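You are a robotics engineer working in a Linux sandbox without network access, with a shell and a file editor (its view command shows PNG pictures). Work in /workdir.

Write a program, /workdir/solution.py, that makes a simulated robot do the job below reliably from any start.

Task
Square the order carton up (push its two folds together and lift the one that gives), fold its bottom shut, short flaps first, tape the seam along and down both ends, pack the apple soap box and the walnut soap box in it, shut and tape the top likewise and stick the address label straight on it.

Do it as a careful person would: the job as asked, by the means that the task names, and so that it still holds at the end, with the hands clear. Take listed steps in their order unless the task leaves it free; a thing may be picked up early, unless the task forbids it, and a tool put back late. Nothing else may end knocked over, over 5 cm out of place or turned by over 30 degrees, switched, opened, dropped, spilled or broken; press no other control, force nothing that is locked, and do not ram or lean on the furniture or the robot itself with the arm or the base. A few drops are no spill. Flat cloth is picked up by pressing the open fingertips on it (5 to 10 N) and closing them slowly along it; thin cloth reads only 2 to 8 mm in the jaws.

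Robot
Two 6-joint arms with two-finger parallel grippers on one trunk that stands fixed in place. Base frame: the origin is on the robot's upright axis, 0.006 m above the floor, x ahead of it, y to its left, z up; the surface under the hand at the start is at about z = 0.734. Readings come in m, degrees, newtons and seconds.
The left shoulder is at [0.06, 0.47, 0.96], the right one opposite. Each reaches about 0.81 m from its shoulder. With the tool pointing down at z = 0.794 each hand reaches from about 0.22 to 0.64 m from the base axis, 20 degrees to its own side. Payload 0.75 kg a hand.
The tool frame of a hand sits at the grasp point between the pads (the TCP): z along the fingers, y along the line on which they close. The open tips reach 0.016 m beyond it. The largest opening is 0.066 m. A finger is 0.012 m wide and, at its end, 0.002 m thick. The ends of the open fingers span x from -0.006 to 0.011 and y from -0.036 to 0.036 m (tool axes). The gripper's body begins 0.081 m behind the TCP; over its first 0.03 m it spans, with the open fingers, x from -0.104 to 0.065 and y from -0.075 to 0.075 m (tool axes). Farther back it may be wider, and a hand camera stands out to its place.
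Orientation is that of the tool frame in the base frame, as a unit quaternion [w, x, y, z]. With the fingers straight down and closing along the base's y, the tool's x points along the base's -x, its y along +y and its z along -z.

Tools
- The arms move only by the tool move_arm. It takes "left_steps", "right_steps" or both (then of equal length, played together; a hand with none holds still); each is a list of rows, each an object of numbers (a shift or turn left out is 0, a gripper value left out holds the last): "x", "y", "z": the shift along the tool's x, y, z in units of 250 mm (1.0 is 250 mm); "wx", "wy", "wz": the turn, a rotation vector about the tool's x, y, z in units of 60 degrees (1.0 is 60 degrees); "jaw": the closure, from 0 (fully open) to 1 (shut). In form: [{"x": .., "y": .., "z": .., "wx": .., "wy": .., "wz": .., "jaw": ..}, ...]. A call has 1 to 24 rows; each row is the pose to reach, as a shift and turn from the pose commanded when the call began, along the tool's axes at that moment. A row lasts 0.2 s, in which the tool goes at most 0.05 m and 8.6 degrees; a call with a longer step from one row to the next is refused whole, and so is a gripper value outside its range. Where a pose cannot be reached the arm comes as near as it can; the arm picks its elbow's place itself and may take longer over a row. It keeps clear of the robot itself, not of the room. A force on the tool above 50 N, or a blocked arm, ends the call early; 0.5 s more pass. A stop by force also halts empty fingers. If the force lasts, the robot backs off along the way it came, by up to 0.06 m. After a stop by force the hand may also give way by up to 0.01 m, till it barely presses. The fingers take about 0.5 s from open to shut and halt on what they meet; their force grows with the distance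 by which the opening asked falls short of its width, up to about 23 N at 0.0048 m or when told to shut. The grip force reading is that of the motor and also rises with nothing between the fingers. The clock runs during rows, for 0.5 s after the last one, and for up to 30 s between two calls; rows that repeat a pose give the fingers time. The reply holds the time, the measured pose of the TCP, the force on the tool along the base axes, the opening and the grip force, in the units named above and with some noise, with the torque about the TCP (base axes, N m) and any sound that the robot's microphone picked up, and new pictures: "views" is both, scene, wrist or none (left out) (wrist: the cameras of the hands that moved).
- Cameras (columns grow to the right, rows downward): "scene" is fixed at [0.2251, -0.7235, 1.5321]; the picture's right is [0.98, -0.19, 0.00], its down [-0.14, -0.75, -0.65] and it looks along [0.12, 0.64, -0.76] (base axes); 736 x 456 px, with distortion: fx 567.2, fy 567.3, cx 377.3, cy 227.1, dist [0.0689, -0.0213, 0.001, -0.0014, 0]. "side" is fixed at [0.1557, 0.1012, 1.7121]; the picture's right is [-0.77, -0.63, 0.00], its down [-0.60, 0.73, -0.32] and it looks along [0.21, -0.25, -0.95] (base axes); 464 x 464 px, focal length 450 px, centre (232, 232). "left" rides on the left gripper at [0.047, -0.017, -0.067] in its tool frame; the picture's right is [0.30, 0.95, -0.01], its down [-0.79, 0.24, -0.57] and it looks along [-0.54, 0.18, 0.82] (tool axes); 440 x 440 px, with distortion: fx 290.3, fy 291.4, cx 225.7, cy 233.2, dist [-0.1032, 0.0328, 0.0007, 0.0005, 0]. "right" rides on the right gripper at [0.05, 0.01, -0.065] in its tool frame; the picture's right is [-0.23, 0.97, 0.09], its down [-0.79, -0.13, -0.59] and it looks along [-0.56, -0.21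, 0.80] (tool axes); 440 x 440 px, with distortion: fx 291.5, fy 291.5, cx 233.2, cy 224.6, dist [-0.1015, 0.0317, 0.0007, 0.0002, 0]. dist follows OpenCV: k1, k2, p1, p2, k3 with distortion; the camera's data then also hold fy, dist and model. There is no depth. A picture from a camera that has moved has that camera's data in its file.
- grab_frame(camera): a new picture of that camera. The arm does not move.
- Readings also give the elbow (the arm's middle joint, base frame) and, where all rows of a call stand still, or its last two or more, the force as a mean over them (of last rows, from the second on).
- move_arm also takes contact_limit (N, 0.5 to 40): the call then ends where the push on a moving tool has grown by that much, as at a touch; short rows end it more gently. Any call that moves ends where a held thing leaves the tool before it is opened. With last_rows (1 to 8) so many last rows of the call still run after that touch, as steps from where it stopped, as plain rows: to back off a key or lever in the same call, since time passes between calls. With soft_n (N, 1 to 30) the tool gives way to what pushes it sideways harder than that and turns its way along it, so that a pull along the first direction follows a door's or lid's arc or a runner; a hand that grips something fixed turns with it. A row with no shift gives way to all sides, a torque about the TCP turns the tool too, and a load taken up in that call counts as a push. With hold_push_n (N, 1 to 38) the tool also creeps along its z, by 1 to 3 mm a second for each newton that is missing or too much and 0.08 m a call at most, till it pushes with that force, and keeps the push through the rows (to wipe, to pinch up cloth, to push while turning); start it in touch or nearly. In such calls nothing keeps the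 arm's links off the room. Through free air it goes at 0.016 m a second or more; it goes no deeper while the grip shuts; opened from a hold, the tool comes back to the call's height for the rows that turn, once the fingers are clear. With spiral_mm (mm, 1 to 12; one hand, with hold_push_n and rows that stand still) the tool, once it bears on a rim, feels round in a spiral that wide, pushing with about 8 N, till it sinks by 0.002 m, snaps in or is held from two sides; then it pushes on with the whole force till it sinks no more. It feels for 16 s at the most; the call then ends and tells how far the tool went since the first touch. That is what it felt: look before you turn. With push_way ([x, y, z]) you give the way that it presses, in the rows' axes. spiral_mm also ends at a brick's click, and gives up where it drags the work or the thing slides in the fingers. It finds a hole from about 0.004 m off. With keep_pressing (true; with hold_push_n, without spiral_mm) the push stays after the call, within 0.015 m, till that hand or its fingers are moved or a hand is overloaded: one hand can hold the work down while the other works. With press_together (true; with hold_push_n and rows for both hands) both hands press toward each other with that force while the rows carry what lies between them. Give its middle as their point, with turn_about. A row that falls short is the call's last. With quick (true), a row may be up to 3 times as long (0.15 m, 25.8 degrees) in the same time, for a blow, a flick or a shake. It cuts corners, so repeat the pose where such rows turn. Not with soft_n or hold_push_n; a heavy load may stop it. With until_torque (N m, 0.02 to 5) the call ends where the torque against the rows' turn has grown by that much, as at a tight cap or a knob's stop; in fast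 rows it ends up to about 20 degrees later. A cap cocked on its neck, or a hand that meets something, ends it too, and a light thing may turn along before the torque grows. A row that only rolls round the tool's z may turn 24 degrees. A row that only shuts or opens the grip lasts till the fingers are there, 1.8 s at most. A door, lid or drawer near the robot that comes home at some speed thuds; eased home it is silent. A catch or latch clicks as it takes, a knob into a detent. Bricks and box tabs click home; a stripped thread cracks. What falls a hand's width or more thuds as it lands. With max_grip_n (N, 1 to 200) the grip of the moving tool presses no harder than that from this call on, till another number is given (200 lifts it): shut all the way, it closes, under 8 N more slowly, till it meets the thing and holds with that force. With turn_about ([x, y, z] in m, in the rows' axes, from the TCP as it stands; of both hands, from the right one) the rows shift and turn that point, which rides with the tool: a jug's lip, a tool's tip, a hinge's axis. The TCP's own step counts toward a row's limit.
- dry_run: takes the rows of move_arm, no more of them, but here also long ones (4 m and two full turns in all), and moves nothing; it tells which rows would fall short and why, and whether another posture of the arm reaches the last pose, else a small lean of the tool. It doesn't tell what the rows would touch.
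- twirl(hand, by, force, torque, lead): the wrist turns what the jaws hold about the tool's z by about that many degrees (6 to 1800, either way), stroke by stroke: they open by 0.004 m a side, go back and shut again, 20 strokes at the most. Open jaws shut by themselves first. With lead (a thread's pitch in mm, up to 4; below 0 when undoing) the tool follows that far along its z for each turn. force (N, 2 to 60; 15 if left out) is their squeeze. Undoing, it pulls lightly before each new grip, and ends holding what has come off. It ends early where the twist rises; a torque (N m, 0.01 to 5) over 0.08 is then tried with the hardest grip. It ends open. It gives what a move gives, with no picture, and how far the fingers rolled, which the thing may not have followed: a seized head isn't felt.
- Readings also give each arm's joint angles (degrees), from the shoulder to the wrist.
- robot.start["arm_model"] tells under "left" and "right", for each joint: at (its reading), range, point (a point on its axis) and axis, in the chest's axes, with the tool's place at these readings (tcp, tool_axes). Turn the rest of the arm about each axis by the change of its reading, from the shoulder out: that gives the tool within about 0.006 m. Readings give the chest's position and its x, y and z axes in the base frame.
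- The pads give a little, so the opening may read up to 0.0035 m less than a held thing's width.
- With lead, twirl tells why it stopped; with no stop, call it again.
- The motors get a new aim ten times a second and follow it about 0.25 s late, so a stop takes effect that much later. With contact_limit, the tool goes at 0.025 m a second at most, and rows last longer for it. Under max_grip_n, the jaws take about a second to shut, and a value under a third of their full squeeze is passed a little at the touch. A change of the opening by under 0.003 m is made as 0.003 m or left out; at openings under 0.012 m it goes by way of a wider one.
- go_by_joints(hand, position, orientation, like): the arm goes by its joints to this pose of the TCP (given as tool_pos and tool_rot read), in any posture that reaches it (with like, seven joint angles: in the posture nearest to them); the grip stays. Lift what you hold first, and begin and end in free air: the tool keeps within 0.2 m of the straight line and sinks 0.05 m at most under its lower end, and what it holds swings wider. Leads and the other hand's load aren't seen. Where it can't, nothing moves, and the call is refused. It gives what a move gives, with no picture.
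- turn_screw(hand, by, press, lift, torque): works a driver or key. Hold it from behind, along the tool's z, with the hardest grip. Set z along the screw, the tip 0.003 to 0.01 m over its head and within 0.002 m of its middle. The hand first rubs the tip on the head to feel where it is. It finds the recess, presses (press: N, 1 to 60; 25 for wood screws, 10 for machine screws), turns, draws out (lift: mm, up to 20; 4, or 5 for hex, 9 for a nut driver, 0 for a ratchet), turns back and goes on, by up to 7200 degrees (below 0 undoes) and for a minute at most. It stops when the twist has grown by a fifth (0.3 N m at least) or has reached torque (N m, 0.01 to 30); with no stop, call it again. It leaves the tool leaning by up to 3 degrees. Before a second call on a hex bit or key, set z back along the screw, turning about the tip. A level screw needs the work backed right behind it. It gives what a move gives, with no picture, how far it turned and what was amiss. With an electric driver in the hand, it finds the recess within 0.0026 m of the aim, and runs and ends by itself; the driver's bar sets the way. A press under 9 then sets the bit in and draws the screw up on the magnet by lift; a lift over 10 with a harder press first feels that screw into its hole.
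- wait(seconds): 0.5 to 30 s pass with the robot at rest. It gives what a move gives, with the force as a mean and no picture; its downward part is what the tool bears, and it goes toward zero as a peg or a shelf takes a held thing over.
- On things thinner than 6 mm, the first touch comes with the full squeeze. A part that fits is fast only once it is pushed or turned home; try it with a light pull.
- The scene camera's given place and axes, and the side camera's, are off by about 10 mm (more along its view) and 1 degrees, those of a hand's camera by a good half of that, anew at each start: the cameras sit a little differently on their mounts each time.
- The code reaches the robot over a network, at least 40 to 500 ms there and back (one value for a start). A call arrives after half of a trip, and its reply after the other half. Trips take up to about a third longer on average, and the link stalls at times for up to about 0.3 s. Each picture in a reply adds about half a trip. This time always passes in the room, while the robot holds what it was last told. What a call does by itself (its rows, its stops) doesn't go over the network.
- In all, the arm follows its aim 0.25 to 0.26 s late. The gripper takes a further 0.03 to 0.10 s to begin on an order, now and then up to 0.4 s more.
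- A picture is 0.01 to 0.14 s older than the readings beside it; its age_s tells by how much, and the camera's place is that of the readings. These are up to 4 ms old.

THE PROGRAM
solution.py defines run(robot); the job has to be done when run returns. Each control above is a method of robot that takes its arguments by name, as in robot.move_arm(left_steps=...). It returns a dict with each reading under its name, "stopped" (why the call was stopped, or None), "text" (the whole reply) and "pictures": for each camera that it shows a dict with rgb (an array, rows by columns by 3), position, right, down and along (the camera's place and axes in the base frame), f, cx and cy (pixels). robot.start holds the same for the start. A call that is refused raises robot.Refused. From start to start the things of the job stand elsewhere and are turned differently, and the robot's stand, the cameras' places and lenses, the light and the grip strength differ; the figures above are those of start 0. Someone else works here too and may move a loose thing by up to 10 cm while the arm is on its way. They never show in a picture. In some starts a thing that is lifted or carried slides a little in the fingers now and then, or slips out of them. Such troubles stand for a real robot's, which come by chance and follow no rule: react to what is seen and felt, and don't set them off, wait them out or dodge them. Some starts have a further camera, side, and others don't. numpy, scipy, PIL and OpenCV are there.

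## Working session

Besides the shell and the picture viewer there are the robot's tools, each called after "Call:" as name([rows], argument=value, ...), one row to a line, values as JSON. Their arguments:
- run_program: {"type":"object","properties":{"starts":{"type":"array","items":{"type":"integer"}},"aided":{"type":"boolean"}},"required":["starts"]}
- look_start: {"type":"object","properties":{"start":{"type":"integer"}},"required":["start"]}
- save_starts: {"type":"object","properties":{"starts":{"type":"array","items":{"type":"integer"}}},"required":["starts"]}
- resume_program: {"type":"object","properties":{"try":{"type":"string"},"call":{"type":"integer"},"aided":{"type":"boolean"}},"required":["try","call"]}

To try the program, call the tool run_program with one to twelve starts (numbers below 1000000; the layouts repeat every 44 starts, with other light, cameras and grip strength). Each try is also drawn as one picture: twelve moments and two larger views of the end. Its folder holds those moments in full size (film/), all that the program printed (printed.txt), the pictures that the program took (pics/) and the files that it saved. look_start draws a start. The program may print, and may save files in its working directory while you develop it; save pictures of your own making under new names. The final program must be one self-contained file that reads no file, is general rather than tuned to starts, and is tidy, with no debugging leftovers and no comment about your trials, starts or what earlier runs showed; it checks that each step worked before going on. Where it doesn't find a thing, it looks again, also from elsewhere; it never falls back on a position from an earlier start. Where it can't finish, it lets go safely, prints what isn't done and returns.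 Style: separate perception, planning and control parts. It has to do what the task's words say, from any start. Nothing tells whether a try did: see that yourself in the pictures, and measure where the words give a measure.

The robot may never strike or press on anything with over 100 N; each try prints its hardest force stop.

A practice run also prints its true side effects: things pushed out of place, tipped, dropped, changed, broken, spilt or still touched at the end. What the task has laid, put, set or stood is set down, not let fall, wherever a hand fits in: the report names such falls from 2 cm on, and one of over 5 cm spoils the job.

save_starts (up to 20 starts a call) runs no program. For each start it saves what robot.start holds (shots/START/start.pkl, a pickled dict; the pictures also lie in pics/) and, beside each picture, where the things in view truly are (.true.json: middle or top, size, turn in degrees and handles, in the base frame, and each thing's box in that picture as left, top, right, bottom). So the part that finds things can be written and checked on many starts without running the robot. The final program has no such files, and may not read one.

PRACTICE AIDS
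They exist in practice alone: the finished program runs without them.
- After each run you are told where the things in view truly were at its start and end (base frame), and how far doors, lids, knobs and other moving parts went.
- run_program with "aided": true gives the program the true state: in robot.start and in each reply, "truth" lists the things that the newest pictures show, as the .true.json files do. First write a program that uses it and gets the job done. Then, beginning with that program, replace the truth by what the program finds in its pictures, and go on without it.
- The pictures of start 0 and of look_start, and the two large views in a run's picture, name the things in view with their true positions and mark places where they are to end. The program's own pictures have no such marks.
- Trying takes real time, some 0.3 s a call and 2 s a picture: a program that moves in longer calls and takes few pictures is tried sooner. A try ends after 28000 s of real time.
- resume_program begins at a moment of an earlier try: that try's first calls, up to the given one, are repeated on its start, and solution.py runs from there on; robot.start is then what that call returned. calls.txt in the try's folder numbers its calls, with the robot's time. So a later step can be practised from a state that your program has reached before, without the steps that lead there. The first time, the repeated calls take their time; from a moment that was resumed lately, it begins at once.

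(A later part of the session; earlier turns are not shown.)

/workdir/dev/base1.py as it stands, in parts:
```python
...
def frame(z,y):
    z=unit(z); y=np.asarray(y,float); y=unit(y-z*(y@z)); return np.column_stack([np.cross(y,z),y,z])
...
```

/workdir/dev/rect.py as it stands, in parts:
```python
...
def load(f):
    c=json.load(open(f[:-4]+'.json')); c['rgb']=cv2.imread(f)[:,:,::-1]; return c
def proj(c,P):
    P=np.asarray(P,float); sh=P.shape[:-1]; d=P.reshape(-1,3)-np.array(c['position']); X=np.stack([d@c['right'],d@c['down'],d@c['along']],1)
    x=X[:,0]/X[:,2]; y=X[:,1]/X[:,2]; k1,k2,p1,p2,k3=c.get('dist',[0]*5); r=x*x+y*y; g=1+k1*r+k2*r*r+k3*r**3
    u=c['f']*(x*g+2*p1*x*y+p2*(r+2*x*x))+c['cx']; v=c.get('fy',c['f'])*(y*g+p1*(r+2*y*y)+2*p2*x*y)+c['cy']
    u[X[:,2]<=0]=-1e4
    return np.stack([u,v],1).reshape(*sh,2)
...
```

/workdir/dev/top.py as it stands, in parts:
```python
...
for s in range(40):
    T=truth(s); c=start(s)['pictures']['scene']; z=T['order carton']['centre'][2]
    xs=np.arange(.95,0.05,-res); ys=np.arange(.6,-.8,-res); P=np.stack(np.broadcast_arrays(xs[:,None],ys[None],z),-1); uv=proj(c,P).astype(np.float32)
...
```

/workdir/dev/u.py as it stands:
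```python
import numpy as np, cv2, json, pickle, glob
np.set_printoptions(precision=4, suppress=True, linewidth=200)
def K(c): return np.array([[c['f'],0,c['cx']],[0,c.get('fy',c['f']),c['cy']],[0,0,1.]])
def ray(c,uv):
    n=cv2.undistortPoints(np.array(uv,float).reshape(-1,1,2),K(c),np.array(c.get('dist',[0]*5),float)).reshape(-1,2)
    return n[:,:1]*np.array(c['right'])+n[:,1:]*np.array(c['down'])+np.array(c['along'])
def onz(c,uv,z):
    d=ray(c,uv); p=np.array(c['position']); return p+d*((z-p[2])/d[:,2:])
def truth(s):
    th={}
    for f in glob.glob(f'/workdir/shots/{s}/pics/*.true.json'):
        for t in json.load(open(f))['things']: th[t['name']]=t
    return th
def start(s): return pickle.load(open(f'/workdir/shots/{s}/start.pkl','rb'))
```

View /workdir/pics/m.png

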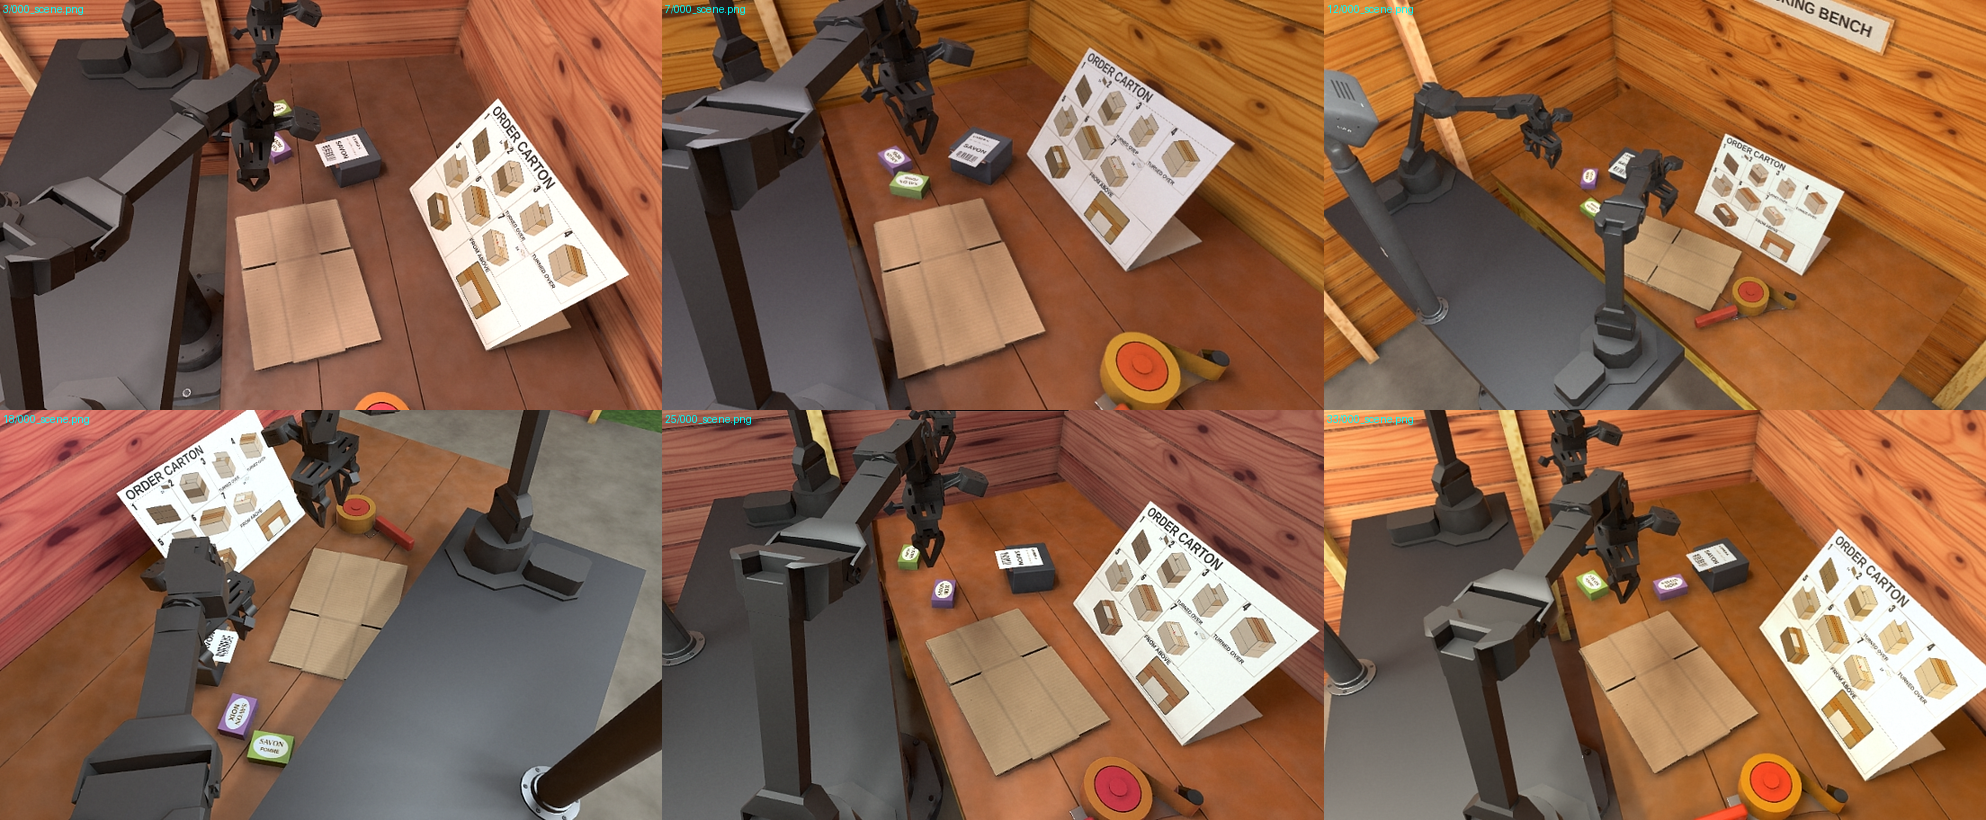

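```bash
cd /workdir && python3 - <<'E'
import sys; sys.path.insert(0,'/workdir/dev')
from u import *
T=truth(0)
for n in('order carton','order carton back wall','order carton left wall','order carton inside','order carton front bottom flap','address label','label feeder','apple soap box'): print(T[n])
print([(s,[n for n in('order carton','red tape gun','label feeder','apple soap box','walnut soap box') if n not in truth(s)]) for s in range(40)])
E
sed -i "s/z=T\['order carton'\]\['centre'\]\[2\]/z=.74/" dev/top.py; python3 dev/top.py
```

```text
{'name': 'order carton', 'centre': [0.43, -0.149, 0.736], 'size': [0.22, 0.101, 0.004], 'yaw': -96.0, 'tilt': 0, 'foot_top_z': [0.734, 0.738], 'box': [62, 110, 72, 166]}
{'name': 'order carton back wall', 'centre': [0.413, -0.298, 0.745], 'moves': 'turns', 'axis': [-0.99, 0.11, 0.0], 'pivot': [0.401, -0.407, 0.743], 'now': 178.0, 'shut_open': [90.0, 0.0]}
{'name': 'order carton left wall', 'centre': [0.434, -0.114, 0.743], 'moves': 'turns', 'axis': [-0.99, 0.11, 0.0], 'pivot': [0.425, -0.189, 0.744], 'now': 2.0, 'shut_open': [90.0, 0.0], 'box': [-11, 86, 72, 172]}
{'name': 'order carton inside', 'top': [0.386, -0.144, 0.813], 'size': [0.208, 0.138], 'yaw': -96.0}
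{'name': 'order carton front bottom flap', 'centre': [0.342, -0.139, 0.736], 'handles': [[0.316, -0.1, 0.736]], 'moves': 'turns', 'axis': [0.11, 0.99, 0.0], 'pivot': [0.38, -0.144, 0.736], 'now': 0.0, 'shut_open': [90.0, 0.0], 'box': [-3, -2, 84, 114]}
{'name': 'address label', 'centre': [0.444, 0.044, 0.81], 'size': [0.076, 0.114, 0.0], 'yaw': -102.0, 'tilt': 0, 'foot_top_z': [0.809, 0.81], 'box': [93, 132, 188, 264]}
{'name': 'label feeder', 'centre': [0.47, 0.039, 0.772], 'size': [0.12, 0.118, 0.075], 'yaw': -102.0, 'tilt': 0, 'foot_top_z': [0.734, 0.809], 'box': [65, 133, 195, 286]}
{'name': 'apple soap box', 'centre': [0.237, 0.041, 0.749], 'size': [0.08, 0.054, 0.03], 'yaw': -89.0, 'tilt': 0, 'foot_top_z': [0.734, 0.764], 'box': [183, -5, 217, 6]}
[(0, ['red tape gun']), (1, ['red tape gun']), (2, ['red tape gun']), (3, ['red tape gun']), (4, ['red tape gun', 'label feeder']), (5, []), (6, ['red tape gun']), (7, ['red tape gun']), (8, ['red tape gun', 'label feeder']), (9, ['red tape gun']), (10, ['red tape gun']), (11, ['red tape gun']), (12, []), (13, ['red tape gun']), (14, ['red tape gun', 'label feeder']), (15, ['red tape gun']), (16, ['red tape gun']), (17, ['red tape gun', 'label feeder']), (18, ['red tape gun']), (19, ['red tape gun']), (20, []), (21, []), (22, ['red tape gun']), (23, ['red tape gun']), (24, ['red tape gun', 'label feeder']), (25, ['red tape gun']), (26, ['order carton', 'red tape gun']), (27, []), (28, ['red tape gun', 'label feeder']), (29, ['order carton', 'red tape gun']), (30, ['red tape gun', 'label feeder']), (31, ['red tape gun', 'label feeder']), (32, ['red tape gun']), (33, ['red tape gun', 'label feeder']), (34, ['red tape gun', 'label feeder']), (35, ['red tape gun']), (36, ['red tape gun']), (37, ['red tape gun']), (38, ['red tape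 gun', 'label feeder']), (39, ['red tape gun'])]
```

View /workdir/pics/m.png

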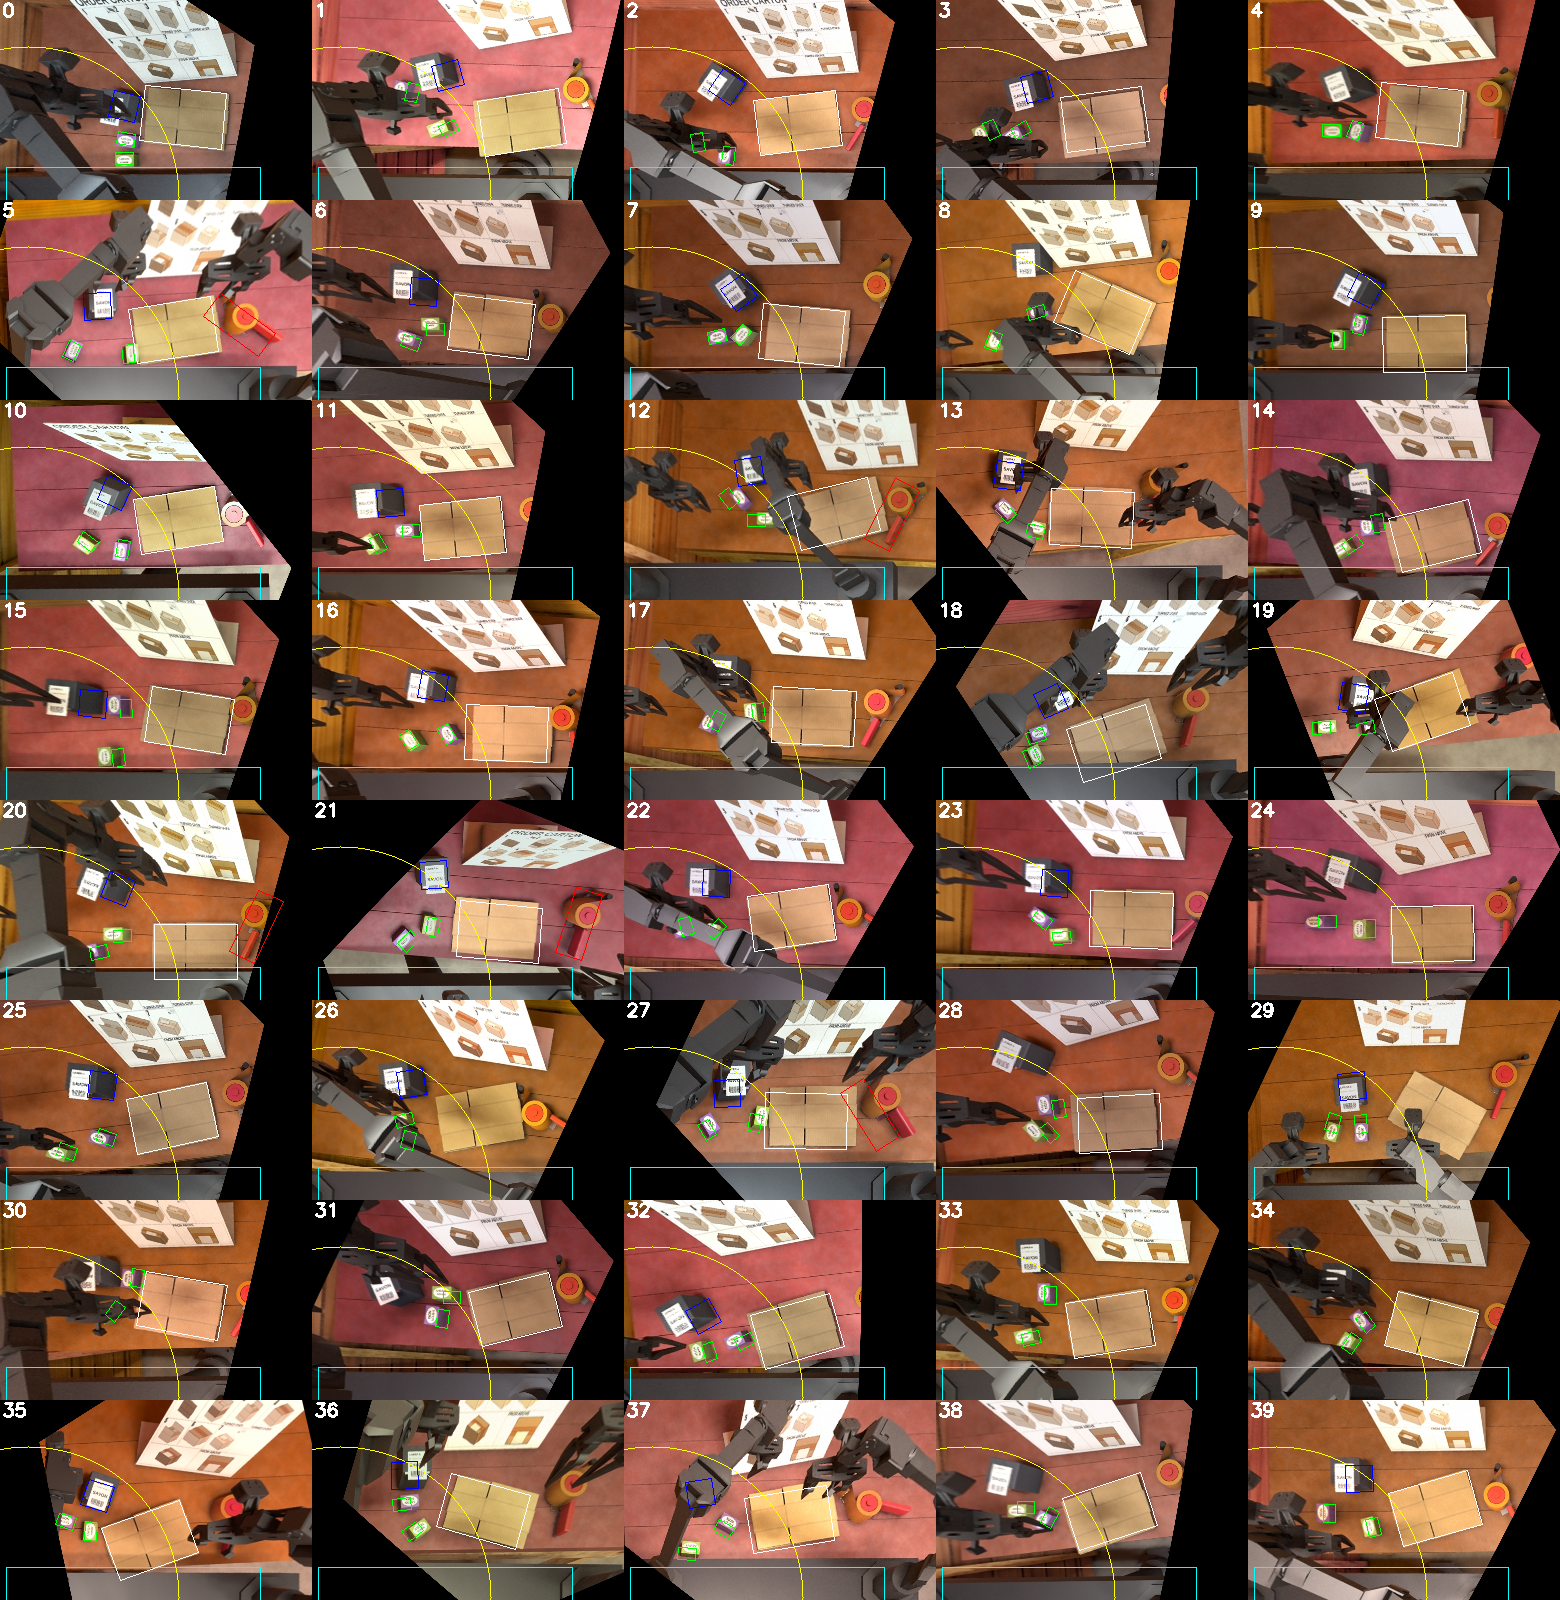

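```bash
mkdir -p /workdir/src && cd /workdir
cat > src/10_geometry.py <<'E'
import cv2
import numpy as np
from scipy import ndimage
from scipy.spatial.transform import Rotation

# ======================================================================================
# Geometry and the robot's model
# ======================================================================================

X, Y, UP = np.eye(3)
HANDS = ("left", "right")
OTHER = {"left": "right", "right": "left"}
SIGN = {"left": -1, "right": 1}
SHOULDER = {"left": np.array([0.06, 0.47, 0.96]), "right": np.array([0.06, -0.47, 0.96])}
LIMITS = np.radians([[-175, 175], [-104, 70], [2, 178], [-175, 175], [-105, 126], [-175, 175]])
STIFFNESS = np.array([68.0, 220, 200, 30, 50, 6])  # N m / rad
UPPER_ARM, FOREARM, HAND_LENGTH = np.array([0.06, 0, 0.3]), 0.3, 0.2
TIP = 0.0135  # how far the fingertips reach beyond the TCP
OPEN = 0.066


class Trouble(Exception):
    """A step could not be planned, or did not come out as it should."""


def unit(v):
    v = np.asarray(v, float)
    return v / np.linalg.norm(v, axis=-1, keepdims=True)


def level(v):
    return unit(np.asarray(v, float) * [1, 1, 0])


def sin(degrees):
    return np.sin(np.radians(degrees))


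def cos(degrees):
    return np.cos(np.radians(degrees))


def heading(degrees):
    return np.array([cos(degrees), sin(degrees), 0.0])


def azimuth(v):
    return np.degrees(np.arctan2(v[1], v[0]))


def wrap(degrees, period=360):
    return (degrees + period / 2) % period - period / 2


def spin(axis, angle):
    """Rotation matrices about a coordinate axis (0, 1 or 2); angles in radians."""
    angle = np.asarray(angle, float)
    i, j = (axis + 1) % 3, (axis + 2) % 3
    R = np.zeros(angle.shape + (3, 3))
    R[..., axis, axis] = 1
    R[..., i, i] = R[..., j, j] = np.cos(angle)
    R[..., j, i] = np.sin(angle)
    R[..., i, j] = -R[..., j, i]
    return R


def pose(p=(0, 0, 0), R=np.eye(3)):
    p, R = np.asarray(p, float), np.asarray(R, float)
    T = np.zeros(np.broadcast_shapes(p.shape[:-1], R.shape[:-2]) + (4, 4))
    T[..., :3, :3], T[..., :3, 3], T[..., 3, 3] = R, p, 1
    return T


def inverse(T):
    return np.linalg.inv(T)


def apply(T, points):
    return np.asarray(points, float) @ T[:3, :3].T + T[:3, 3]


def rotation(axis, degrees):
    return Rotation.from_rotvec(unit(axis) * np.radians(degrees)).as_matrix()


def about(point, axis, degrees):
    """The motion that turns about a line."""
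    R = rotation(axis, degrees)
    return pose(point - R @ point, R)


def shifted(T, by):
    return pose(by) @ T


def axes(z, y):
    """The orientation with this z axis whose y axis is nearest to the given one."""
    z = unit(z)
    y = unit(y - z * np.dot(y, z))
    return np.column_stack([np.cross(y, z), y, z])


def twist(T):
    """A pose as shift and rotation vector."""
    return np.concatenate([T[..., :3, 3], Rotation.from_matrix(T[..., :3, :3]).as_rotvec()], -1)


def untwist(v):
    return pose(v[..., :3], Rotation.from_rotvec(v[..., 3:]).as_matrix())


def between(A, B, parts):
    """Poses on the straight way from A to B."""
    return A @ untwist(np.multiply.outer(parts, twist(inverse(A) @ B)))


def steps_needed(A, B, step, turn):
    v = twist(inverse(A) @ B)
    return int(max(1, np.ceil(np.linalg.norm(v[:3]) / step - 1e-6), np.ceil(np.degrees(np.linalg.norm(v[3:])) / turn - 1e-6)))


def links(hand, q):
    """Frames of upper arm, forearm, rolled forearm, wrist and tool for joint angles q (..., 6)."""
    q, s = np.asarray(q, float), SIGN[hand]
    waist = spin(2, s * q[..., 0])
    upper, fore = waist @ spin(1, q[..., 1]), waist @ spin(1, q[..., 1] + q[..., 2])
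    elbow = SHOULDER[hand] + upper @ UPPER_ARM
    wrist = elbow + FOREARM * fore[..., 2]
    rolled = fore @ spin(2, s * q[..., 3])
    bent = rolled @ spin(1, q[..., 4])
    tool = bent @ spin(2, s * q[..., 5])
    return np.stack([pose(SHOULDER[hand], upper), pose(elbow, fore), pose(wrist, rolled), pose(wrist, bent),
                     pose(wrist + HAND_LENGTH * tool[..., 2], tool)], -3)


def forward(hand, q):
    return links(hand, q)[..., 4, :, :]


def backward(hand, T, flipped=False):
    """Joint angles for tool poses T (..., 4, 4), with the wrist bent one way or the other; NaN out of reach."""
    s, g, R = SIGN[hand], -1 if flipped else 1, T[..., :3, :3]
    d = T[..., :3, 3] - HAND_LENGTH * R[..., 2] - SHOULDER[hand]
    waist, out, upper = np.arctan2(d[..., 1], d[..., 0]), np.hypot(d[..., 0], d[..., 1]), np.linalg.norm(UPPER_ARM)
    c = (out ** 2 + d[..., 2] ** 2 - upper ** 2 - FOREARM ** 2) / (2 * upper * FOREARM)
    elbow = np.arccos(np.where(abs(c) <= 1, c, np.nan))
    slope = np.arctan2(out, d[..., 2]) - np.arctan2(FOREARM * np.sin(elbow), upper + FOREARM * c)
    shoulder = slope - np.arctan2(UPPER_ARM[0], UPPER_ARM[2])
    M = np.swapaxes(spin(2, waist) @ spin(1, slope + elbow), -1, -2) @ R
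    return np.stack([s * waist, shoulder, slope + elbow - shoulder, s * np.arctan2(g * M[..., 1, 2], g * M[..., 0, 2]),
                     g * np.arccos(np.clip(M[..., 2, 2], -1, 1)), s * np.arctan2(g * M[..., 2, 1], -g * M[..., 2, 0])], -1)


def joint_lines(hand, q):
    """A point on each joint's axis and its direction."""
    F, s = links(hand, q), SIGN[hand]
    points = F[..., [0, 0, 1, 2, 2, 2], :3, 3]
    directions = [np.broadcast_to(s * UP, F.shape[:-3] + (3,)), F[..., 0, :3, 1], F[..., 0, :3, 1],
                  s * F[..., 1, :3, 2], F[..., 2, :3, 1], s * F[..., 4, :3, 2]]
    return points, np.stack(directions, -2)


def torques(hand, q, point, force):
    """Joint torques of a force that acts on the hand at a point."""
    points, directions = joint_lines(hand, q)
    return (np.cross(point[..., None, :] - points, np.asarray(force)[..., None, :]) * directions).sum(-1)


class Boxes:
    """A set of oriented boxes: poses T (..., n, 4, 4) and half sizes (n, 3)."""

    def __init__(self, T=np.zeros((0, 4, 4)), half=np.zeros((0, 3))):
        self.T, self.half = T, half

    @classmethod
    def spanning(cls, *spans):
        """From rows (x0, x1, y0, y1, z0, z1)."""
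        spans = np.array(spans, float).reshape(-1, 3, 2)
        return cls(pose(spans.mean(2)), abs(spans[..., 1] - spans[..., 0]) / 2)

    def at(self, T):
        return Boxes(T[..., None, :, :] @ self.T, self.half)

    def grown(self, by):
        return Boxes(self.T, self.half + by)

    def __add__(self, other):
        lead = np.broadcast_shapes(self.T.shape[:-3], other.T.shape[:-3])
        both = [np.broadcast_to(b.T, lead + b.T.shape[-3:]) for b in (self, other)]
        return Boxes(np.concatenate(both, -3), np.concatenate([self.half, other.half]))

    def corners(self):
        signs = np.array([[x, y, z] for x in (-1, 1) for y in (-1, 1) for z in (-1, 1)])
        return (signs * self.half[:, None]) @ np.swapaxes(self.T[..., :3, :3], -1, -2) + self.T[..., None, :3, 3]

    def clearance(self, other, enough=0.06):
        """The least gap to the other boxes (separating axes; below 0 they overlap), for each leading index."""
        lead = np.broadcast_shapes(self.T.shape[:-3], other.T.shape[:-3])
        least = np.full(int(np.prod(lead)), enough)
        if not len(self.half) or not len(other.half):
            return least.reshape(lead)
        A, B = (np.broadcast_to(b.T, lead + b.T.shape[-3:]).reshape((-1,) + b.T.shape[-3:]) for b in (self, other))
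        offset = (A[:, None, :, :3, 3] - B[:, :, None, :3, 3]) @ B[:, :, :3, :3]
        rough = np.linalg.norm(np.maximum(abs(offset) - other.half[:, None], 0), axis=-1) - np.linalg.norm(self.half, axis=1)
        k, j, i = np.nonzero(rough < enough)
        t, a, b = offset[k, j, i], other.half[j], self.half[i]
        R = np.swapaxes(B[k, j, :3, :3], 1, 2) @ A[k, i, :3, :3]
        S, n1, n2 = abs(R), [1, 2, 0], [2, 0, 1]
        faces_a = abs(t) - a - (S * b[:, None]).sum(2)
        faces_b = abs((t[:, :, None] * R).sum(1)) - b - (S * a[:, :, None]).sum(1)
        edges = (abs(t[:, n2, None] * R[:, n1] - t[:, n1, None] * R[:, n2]) - a[:, n1, None] * S[:, n2] - a[:, n2, None] * S[:, n1]
                 - b[:, None, n1] * S[:, :, n2] - b[:, None, n2] * S[:, :, n1] - 1e-5) / np.sqrt(np.maximum(1 - R * R, 1e-10))
        np.minimum.at(least, k, np.hstack([faces_a, faces_b, edges.reshape(-1, 9)]).max(1))
        return least.reshape(lead)


LINK_BOXES = (Boxes.spanning((-0.02, 0.02, -0.045, 0.045, 0.06, 0.31), (0, 0.085, -0.055, 0.055, 0.275, 0.325)),
              Boxes.spanning((-0.022, 0.022, -0.05, 0.05, -0.02, 0.07), (-0.024, 0.024, -0.022, 0.022, 0.07, 0.2)),
              Boxes.spanning((-0.02, 0.02, -0.032, 0.032, -0.1, 0.018)),
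              Boxes.spanning((-0.045, 0.02, -0.026, 0.026, 0, 0.07)))
HAND_BOXES = Boxes.spanning((-0.03, 0.03, -0.025, 0.025, -0.13, -0.095),  # motor
                            (-0.022, 0.022, -0.062, 0.062, -0.1, -0.078),  # rail
                            (-0.112, -0.062, -0.022, 0.022, -0.135, -0.095),  # block on the back
                            (-0.075, -0.03, -0.015, 0.015, -0.135, -0.115),  # its bracket
                            (0.035, 0.065, -0.03, 0.03, -0.085, -0.053))  # camera
STAND = Boxes.spanning((-0.3, 0.195, -0.58, 0.58, 0.795, 0.835), (-0.3, -0.17, -0.05, 0.05, 0.83, 1.7),
                       (-0.05, 0.15, 0.38, 0.56, 0.83, 0.99), (-0.05, 0.15, -0.56, -0.38, 0.83, 0.99))


def finger_boxes(gap, tips=True):
    parts = [(-0.016, 0.02, 0.036, -0.078, -0.045), (-0.011, 0.016, 0.022, -0.045, -0.025),
             (-0.008, 0.013, 0.014, -0.025, -0.008), (-0.006, 0.009, 0.006, -0.008, TIP)]
    return Boxes.spanning(*[(x0, x1, s * gap / 2, s * (gap / 2 + thick), z0, z1)
                            for x0, x1, thick, z0, z1 in parts[:4 if tips else 2] for s in (-1, 1)])


def arm_boxes(hand, q, gap, tips=True, load=Boxes()):
    """The arm as boxes; load is what it carries, in the tool's frame."""
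    F = links(hand, q)
    boxes = (HAND_BOXES + finger_boxes(gap, tips) + load).at(F[..., 4, :, :])
    for i, link in enumerate(LINK_BOXES):
        boxes = boxes + link.at(F[..., i, :, :])
    return boxes
E
cat > /tmp/a.py <<'E'
import sys; sys.path.insert(0,'/workdir/dev')
from rect import *
exec(open('/workdir/src/10_geometry.py').read())
ims=[]
EDG=[(i,j) for i in range(8) for j in range(i) if bin(i^j).count('1')==1]
def draw(c,rd,h,sc=3):
    q=np.radians(np.delete(rd[h+'_joint angles'],2)); im=cv2.resize(np.ascontiguousarray(c['rgb']),None,fx=sc,fy=sc,interpolation=cv2.INTER_CUBIC); im=(255*(im/255)**.6).astype(np.uint8)
    for b in proj(c,arm_boxes(h,q,rd[h+'_finger_gap']).corners()):
        for i,j in EDG: cv2.line(im,tuple(((b[i]+.5)*sc).astype(int)),tuple(((b[j]+.5)*sc).astype(int)),(0,255,0),1)
    T=forward(h,q); print(abs(backward(h,T)-q).max(),T[:3,3]-rd[h+'_tool_pos']); u=(proj(c,T[:3,3]-.1*T[:3,2])*sc).astype(int)
    return cv2.copyMakeBorder(im,330,330,330,330,0)[u[1]:u[1]+660,u[0]:u[0]+660]
for s in(3,33): st=start(s); ims.append(draw(st['pictures']['scene'],st,'right'))
log=pickle.load(open('runs/040_start3/log.pkl','rb')); ims.append(draw(load('runs/040_start3/pics/323_scene.png'),log[-1]['read'],'right'))
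out('m',np.hstack(ims))
E
python3 /tmp/a.py
```

```text
2.220446049250313e-16 [ 0.0001  0.0001 -0.0001]
3.3306690738754696e-16 [ 0.0005  0.0005 -0.0001]
6.661338147750939e-16 [ 0.0008  0.     -0.0002]
```

View /workdir/pics/m.png

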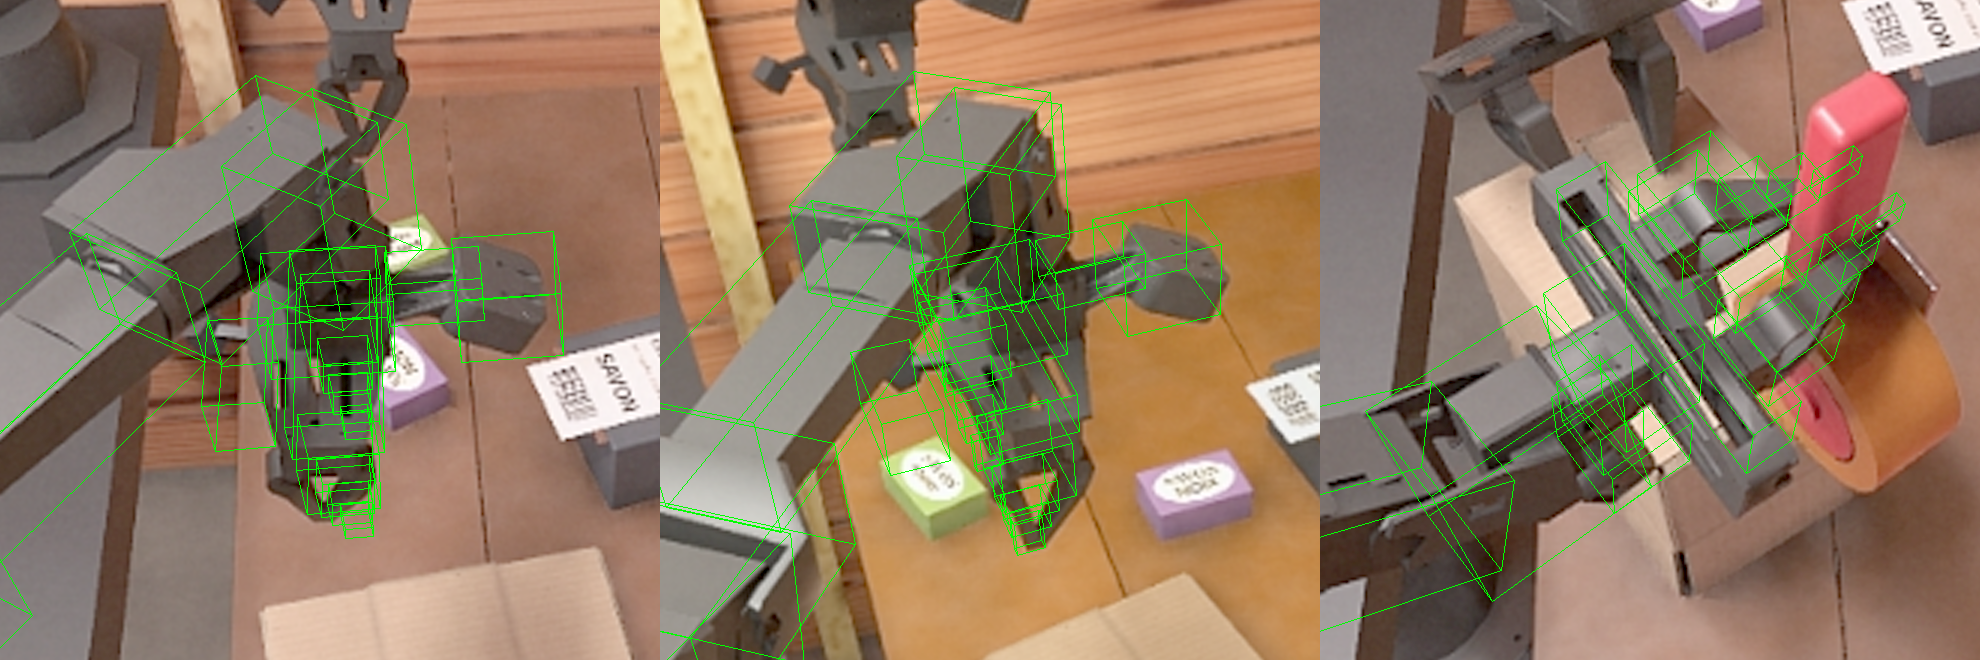

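```bash
cd /workdir && sed -i 's/(-0.022, 0.022, -0.062, 0.062, -0.1, -0.078),/(-0.024, 0.024, -0.075, 0.075, -0.1, -0.08),/' src/10_geometry.py && cat > dev/exp_core.py <<'E'
from scipy.sparse.csgraph import shortest_path
import pickle
np.set_printoptions(precision=4, suppress=True, linewidth=200)
JOINT_COST = np.array([1.0, 1.0, 1.0, 0.6, 0.7, 0.6])
def within_limits(q, margin=4):
    return ((q > LIMITS[:, 0] + np.radians(margin)) & (q < LIMITS[:, 1] - np.radians(margin))).all(-1)
def joint_line(a, b, step=5):
    return np.linspace(a, b, int(np.degrees(np.linalg.norm(b - a)) / step) + 2)
def route(hand, start, goal, obstacles, gap=OPEN, load=Boxes(), margin=0.035):
    def room(q): return arm_boxes(hand, q, gap, load=load).clearance(obstacles)
    ends = np.array([start, goal]); room_at_ends = room(ends)
    def free(q):
        away = np.linalg.norm((q[:, None] - ends) * JOINT_COST, axis=2)
        return room(q) >= np.minimum(margin, (room_at_ends - 0.003 + 0.03 * away).min(1))
    if free(joint_line(start, goal)).all(): return joint_line(start, goal)
    random = np.random.default_rng(0); nodes = [start, goal]
    for _ in range(150):
        q = start + (goal - start) * np.clip(random.uniform(-0.5, 1.5) + random.normal(0, 0.2, 6), 0, 1)
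        nodes.append(q + random.uniform() * (random.normal(0, [0.4, 0.2, 0.25, 0.3, 0.4, 0.2]) - [0, 0.4, 0.1, 0, 0, 0]))
    nodes = np.array(nodes); keep = within_limits(nodes) & free(nodes) & (nodes[:, 2] > 0.45); keep[:2] = True; nodes = nodes[keep]
    cost = np.linalg.norm((nodes[:, None] - nodes) * JOINT_COST, axis=2) + 0.05; tried = set()
    for _ in range(400):
        before = shortest_path(cost, indices=1, return_predecessors=True)[1]
        if before[0] < 0: break
        way = [0]
        while way[-1] != 1: way.append(before[way[-1]])
        legs = list(zip(way, way[1:]))
        for i, j in legs:
            if (i, j) not in tried and not free(joint_line(nodes[i], nodes[j])).all():
                cost[i, j] = cost[j, i] = np.inf; break
            tried.add((i, j))
        else: return np.vstack([start] + [joint_line(nodes[i], nodes[j])[1:] for i, j in legs])
    raise Trouble("no free way")
class Arms:
    def __init__(s, robot):
        s.robot, s.last = robot, robot.start; s.aim = {h: s.read_pose(h) for h in HANDS}; s.log=[]
    def read_pose(s, h): return pose(s.last[h + "_tool_pos"], Rotation.from_quat(np.roll(s.last[h + "_tool_rot"], -1)).as_matrix())
    def q(s, h): return np.radians(np.delete(s.last[h + "_joint angles"], 2))
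    def sync(s, h):
        T = s.aim[h]; s.last = s.robot.go_by_joints(hand=h, position=T[:3, 3].tolist(), orientation=np.roll(Rotation.from_matrix(T[:3, :3]).as_quat(), 1).tolist(), like=list(s.last[h + "_joint angles"]))
        print('sync',h,s.last['clock'],twist(inverse(T)@s.read_pose(h)))
    def play(s, h, Q, **kw):
        rows = [s.aim[h]]
        for T in forward(h, Q): rows += list(between(rows[-1], T, np.linspace(0, 1, steps_needed(rows[-1], T, 0.048, 8.3) + 1)[1:]))
        for i in range(1, len(rows), 24):
            V = twist(inverse(s.aim[h]) @ np.array(rows[i:i + 24])) / ([0.25] * 3 + [np.pi / 3] * 3)
            s.last = s.robot.move_arm(**{h + "_steps": [dict(zip(("x", "y", "z", "wx", "wy", "wz"), v),**kw) for v in V.tolist()]}); s.aim[h] = rows[i:i + 24][-1]
            if s.last["stopped"]: raise Trouble(s.last["stopped"])
    def look(s, c, **extra):
        r = s.robot.grab_frame(camera=c)
        s.log.append(dict(cam=c, pic=r['pictures'][c], truth=r.get('truth'), read={k: v for k, v in s.last.items() if k not in ('pictures', 'text', 'truth')}, **extra)); pickle.dump(s.log, open('log.pkl', 'wb'))
def run(robot):
    a = Arms(robot); T = {t['name']: t for t in robot.start['truth']}; c = T['order carton']; mid = np.array(c['centre']) + .075 * heading(c['yaw']); rng = np.random.default_rng(1)
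    room = Boxes.spanning((-0.3, 0.195, -0.58, 0.58, 0.795, 0.835), (-0.3, -0.17, -0.05, 0.05, 0.83, 1.7), (0, 1, -1, 1, .5, .84), (.66, 1, -.6, 0, .7, 1.1), (.8, 1, -1, 1, .7, 2), (-.5, 1, .62, .7, .7, 2))
    mount = {h: inverse(a.read_pose(h)) @ pose(p['position'], np.column_stack([p['right'], p['down'], p['along']])) for h, p in robot.start['pictures'].items() if h in HANDS}
    park = np.radians([-10, -25, 110, 0, 70, 0]); cur = {}
    for h in HANDS: a.sync(h); cur[h] = a.q(h)
    def go(h, q):
        Q = route(h, cur[h], q, room + arm_boxes(OTHER[h], a.q(OTHER[h]), OPEN)); a.play(h, Q[1:]); cur[h] = q; return Q
    for h in HANDS: go(h, park)
    for cam in robot.start['pictures']: a.look(cam)
    for h in HANDS:
        V = []
        while len(V) < 16:
            d = unit(rng.normal(0, .6, 3) * [1, 1, 0] - UP); Tt = pose(mid + rng.normal(0, .03, 3) * [1, 1, 0] - d * rng.uniform(.27, .45), axes(d, heading(rng.uniform(0, 360)))) @ pose(R=spin(0, -.15)) @ inverse(mount[h])
            q = backward(h, Tt, rng.uniform() < .2)
            if within_limits(q, 10) and q[2] > .5 and abs(q[3]) < 1.9 and abs(q[4]) > .2 and arm_boxes(h, q, OPEN).clearance(room + arm_boxes(OTHER[h], park, OPEN)) > .05: V.append(q)
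        while V:
            q = V.pop(int(np.argmin([np.linalg.norm(v - cur[h]) for v in V]))); Q = go(h, q); a.look(h, Q=Q)
            print(h[0], np.degrees(q).round(), np.degrees(a.q(h) - q).round(1))
        go(h, park)
    Tl = pose([.42, .16, 1.12], axes(-Y, -UP)) @ pose(R=spin(0, -.25)) @ inverse(mount['left']); go('left', min((backward('left', Tl, f) for f in (0, 1)), key=lambda q: abs(q[[3, 5]]).max()))
    for y in (Y, X, -X):
        go('right', backward('right', pose([.42, -.13, 1.04], axes(-UP, y)))); a.look('left'); a.look('scene')
    for j in (.5, 1):
        for h in HANDS: a.play(h, [cur[h]] * 4, jaw=j); a.look(h)
E
cat src/10_geometry.py dev/exp_core.py > solution.py
cat > dev/mock0.py <<'E'
import sys; sys.path.insert(0,'/workdir/dev')
from u import *; import os
S={}; exec(compile(open('/workdir/solution.py').read(),'/workdir/solution.py','exec'),S); globals().update({k:v for k,v in S.items() if k[0]!='_' and k not in('start','truth')})
class M:
    def __init__(s,n): s.d=dict(start(n),truth=list(truth(n).values())); s.start=dict(s.d)
    def move_arm(s,**k):
        for h in HANDS:
            T0=pose(s.d[h+'_tool_pos'],Rotation.from_quat(np.roll(s.d[h+'_tool_rot'],-1)).as_matrix())
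            for r in k.get(h+'_steps',[]):
                T=T0@untwist(np.array([r[a]*.25 for a in 'xyz']+[r['w'+a]*np.pi/3 for a in 'xyz'])); q0=np.radians(np.delete(s.d[h+'_joint angles'],2))
                q=min((backward(h,T,f) for f in(0,1)),key=lambda q:abs(q-q0).sum()); assert within_limits(q,0),(h,np.degrees(q))
                s.d.update({h+'_tool_pos':list(T[:3,3]),h+'_tool_rot':np.roll(Rotation.from_matrix(T[:3,:3]).as_quat(),1),h+'_joint angles':list(np.insert(np.degrees(q),2,0))}); s.d['clock']+=.2
        return dict(s.d)
    def go_by_joints(s,**k): return dict(s.d)
    def grab_frame(s,camera): return dict(s.d)
os.chdir('/tmp'); m=M(int(sys.argv[1])); S['run'](m); print('ok',m.d['clock'])
E
for s in 3 5 7; do python3 dev/mock0.py $s | tail -2; done
```

```text
r [  69.   17.   94.  -40.   67. -132.] [-0.  0. -0.  0. -0. -0.]
ok 155.7999999999997
r [102. -17. 133. -46.  86. -57.] [ 0.  0.  0.  0. -0.  0.]
ok 147.0000000000002
r [114.  -7. 145. -38.  87.  26.] [-0.  0. -0. -0.  0. -0.]
ok 137.20000000000076
```

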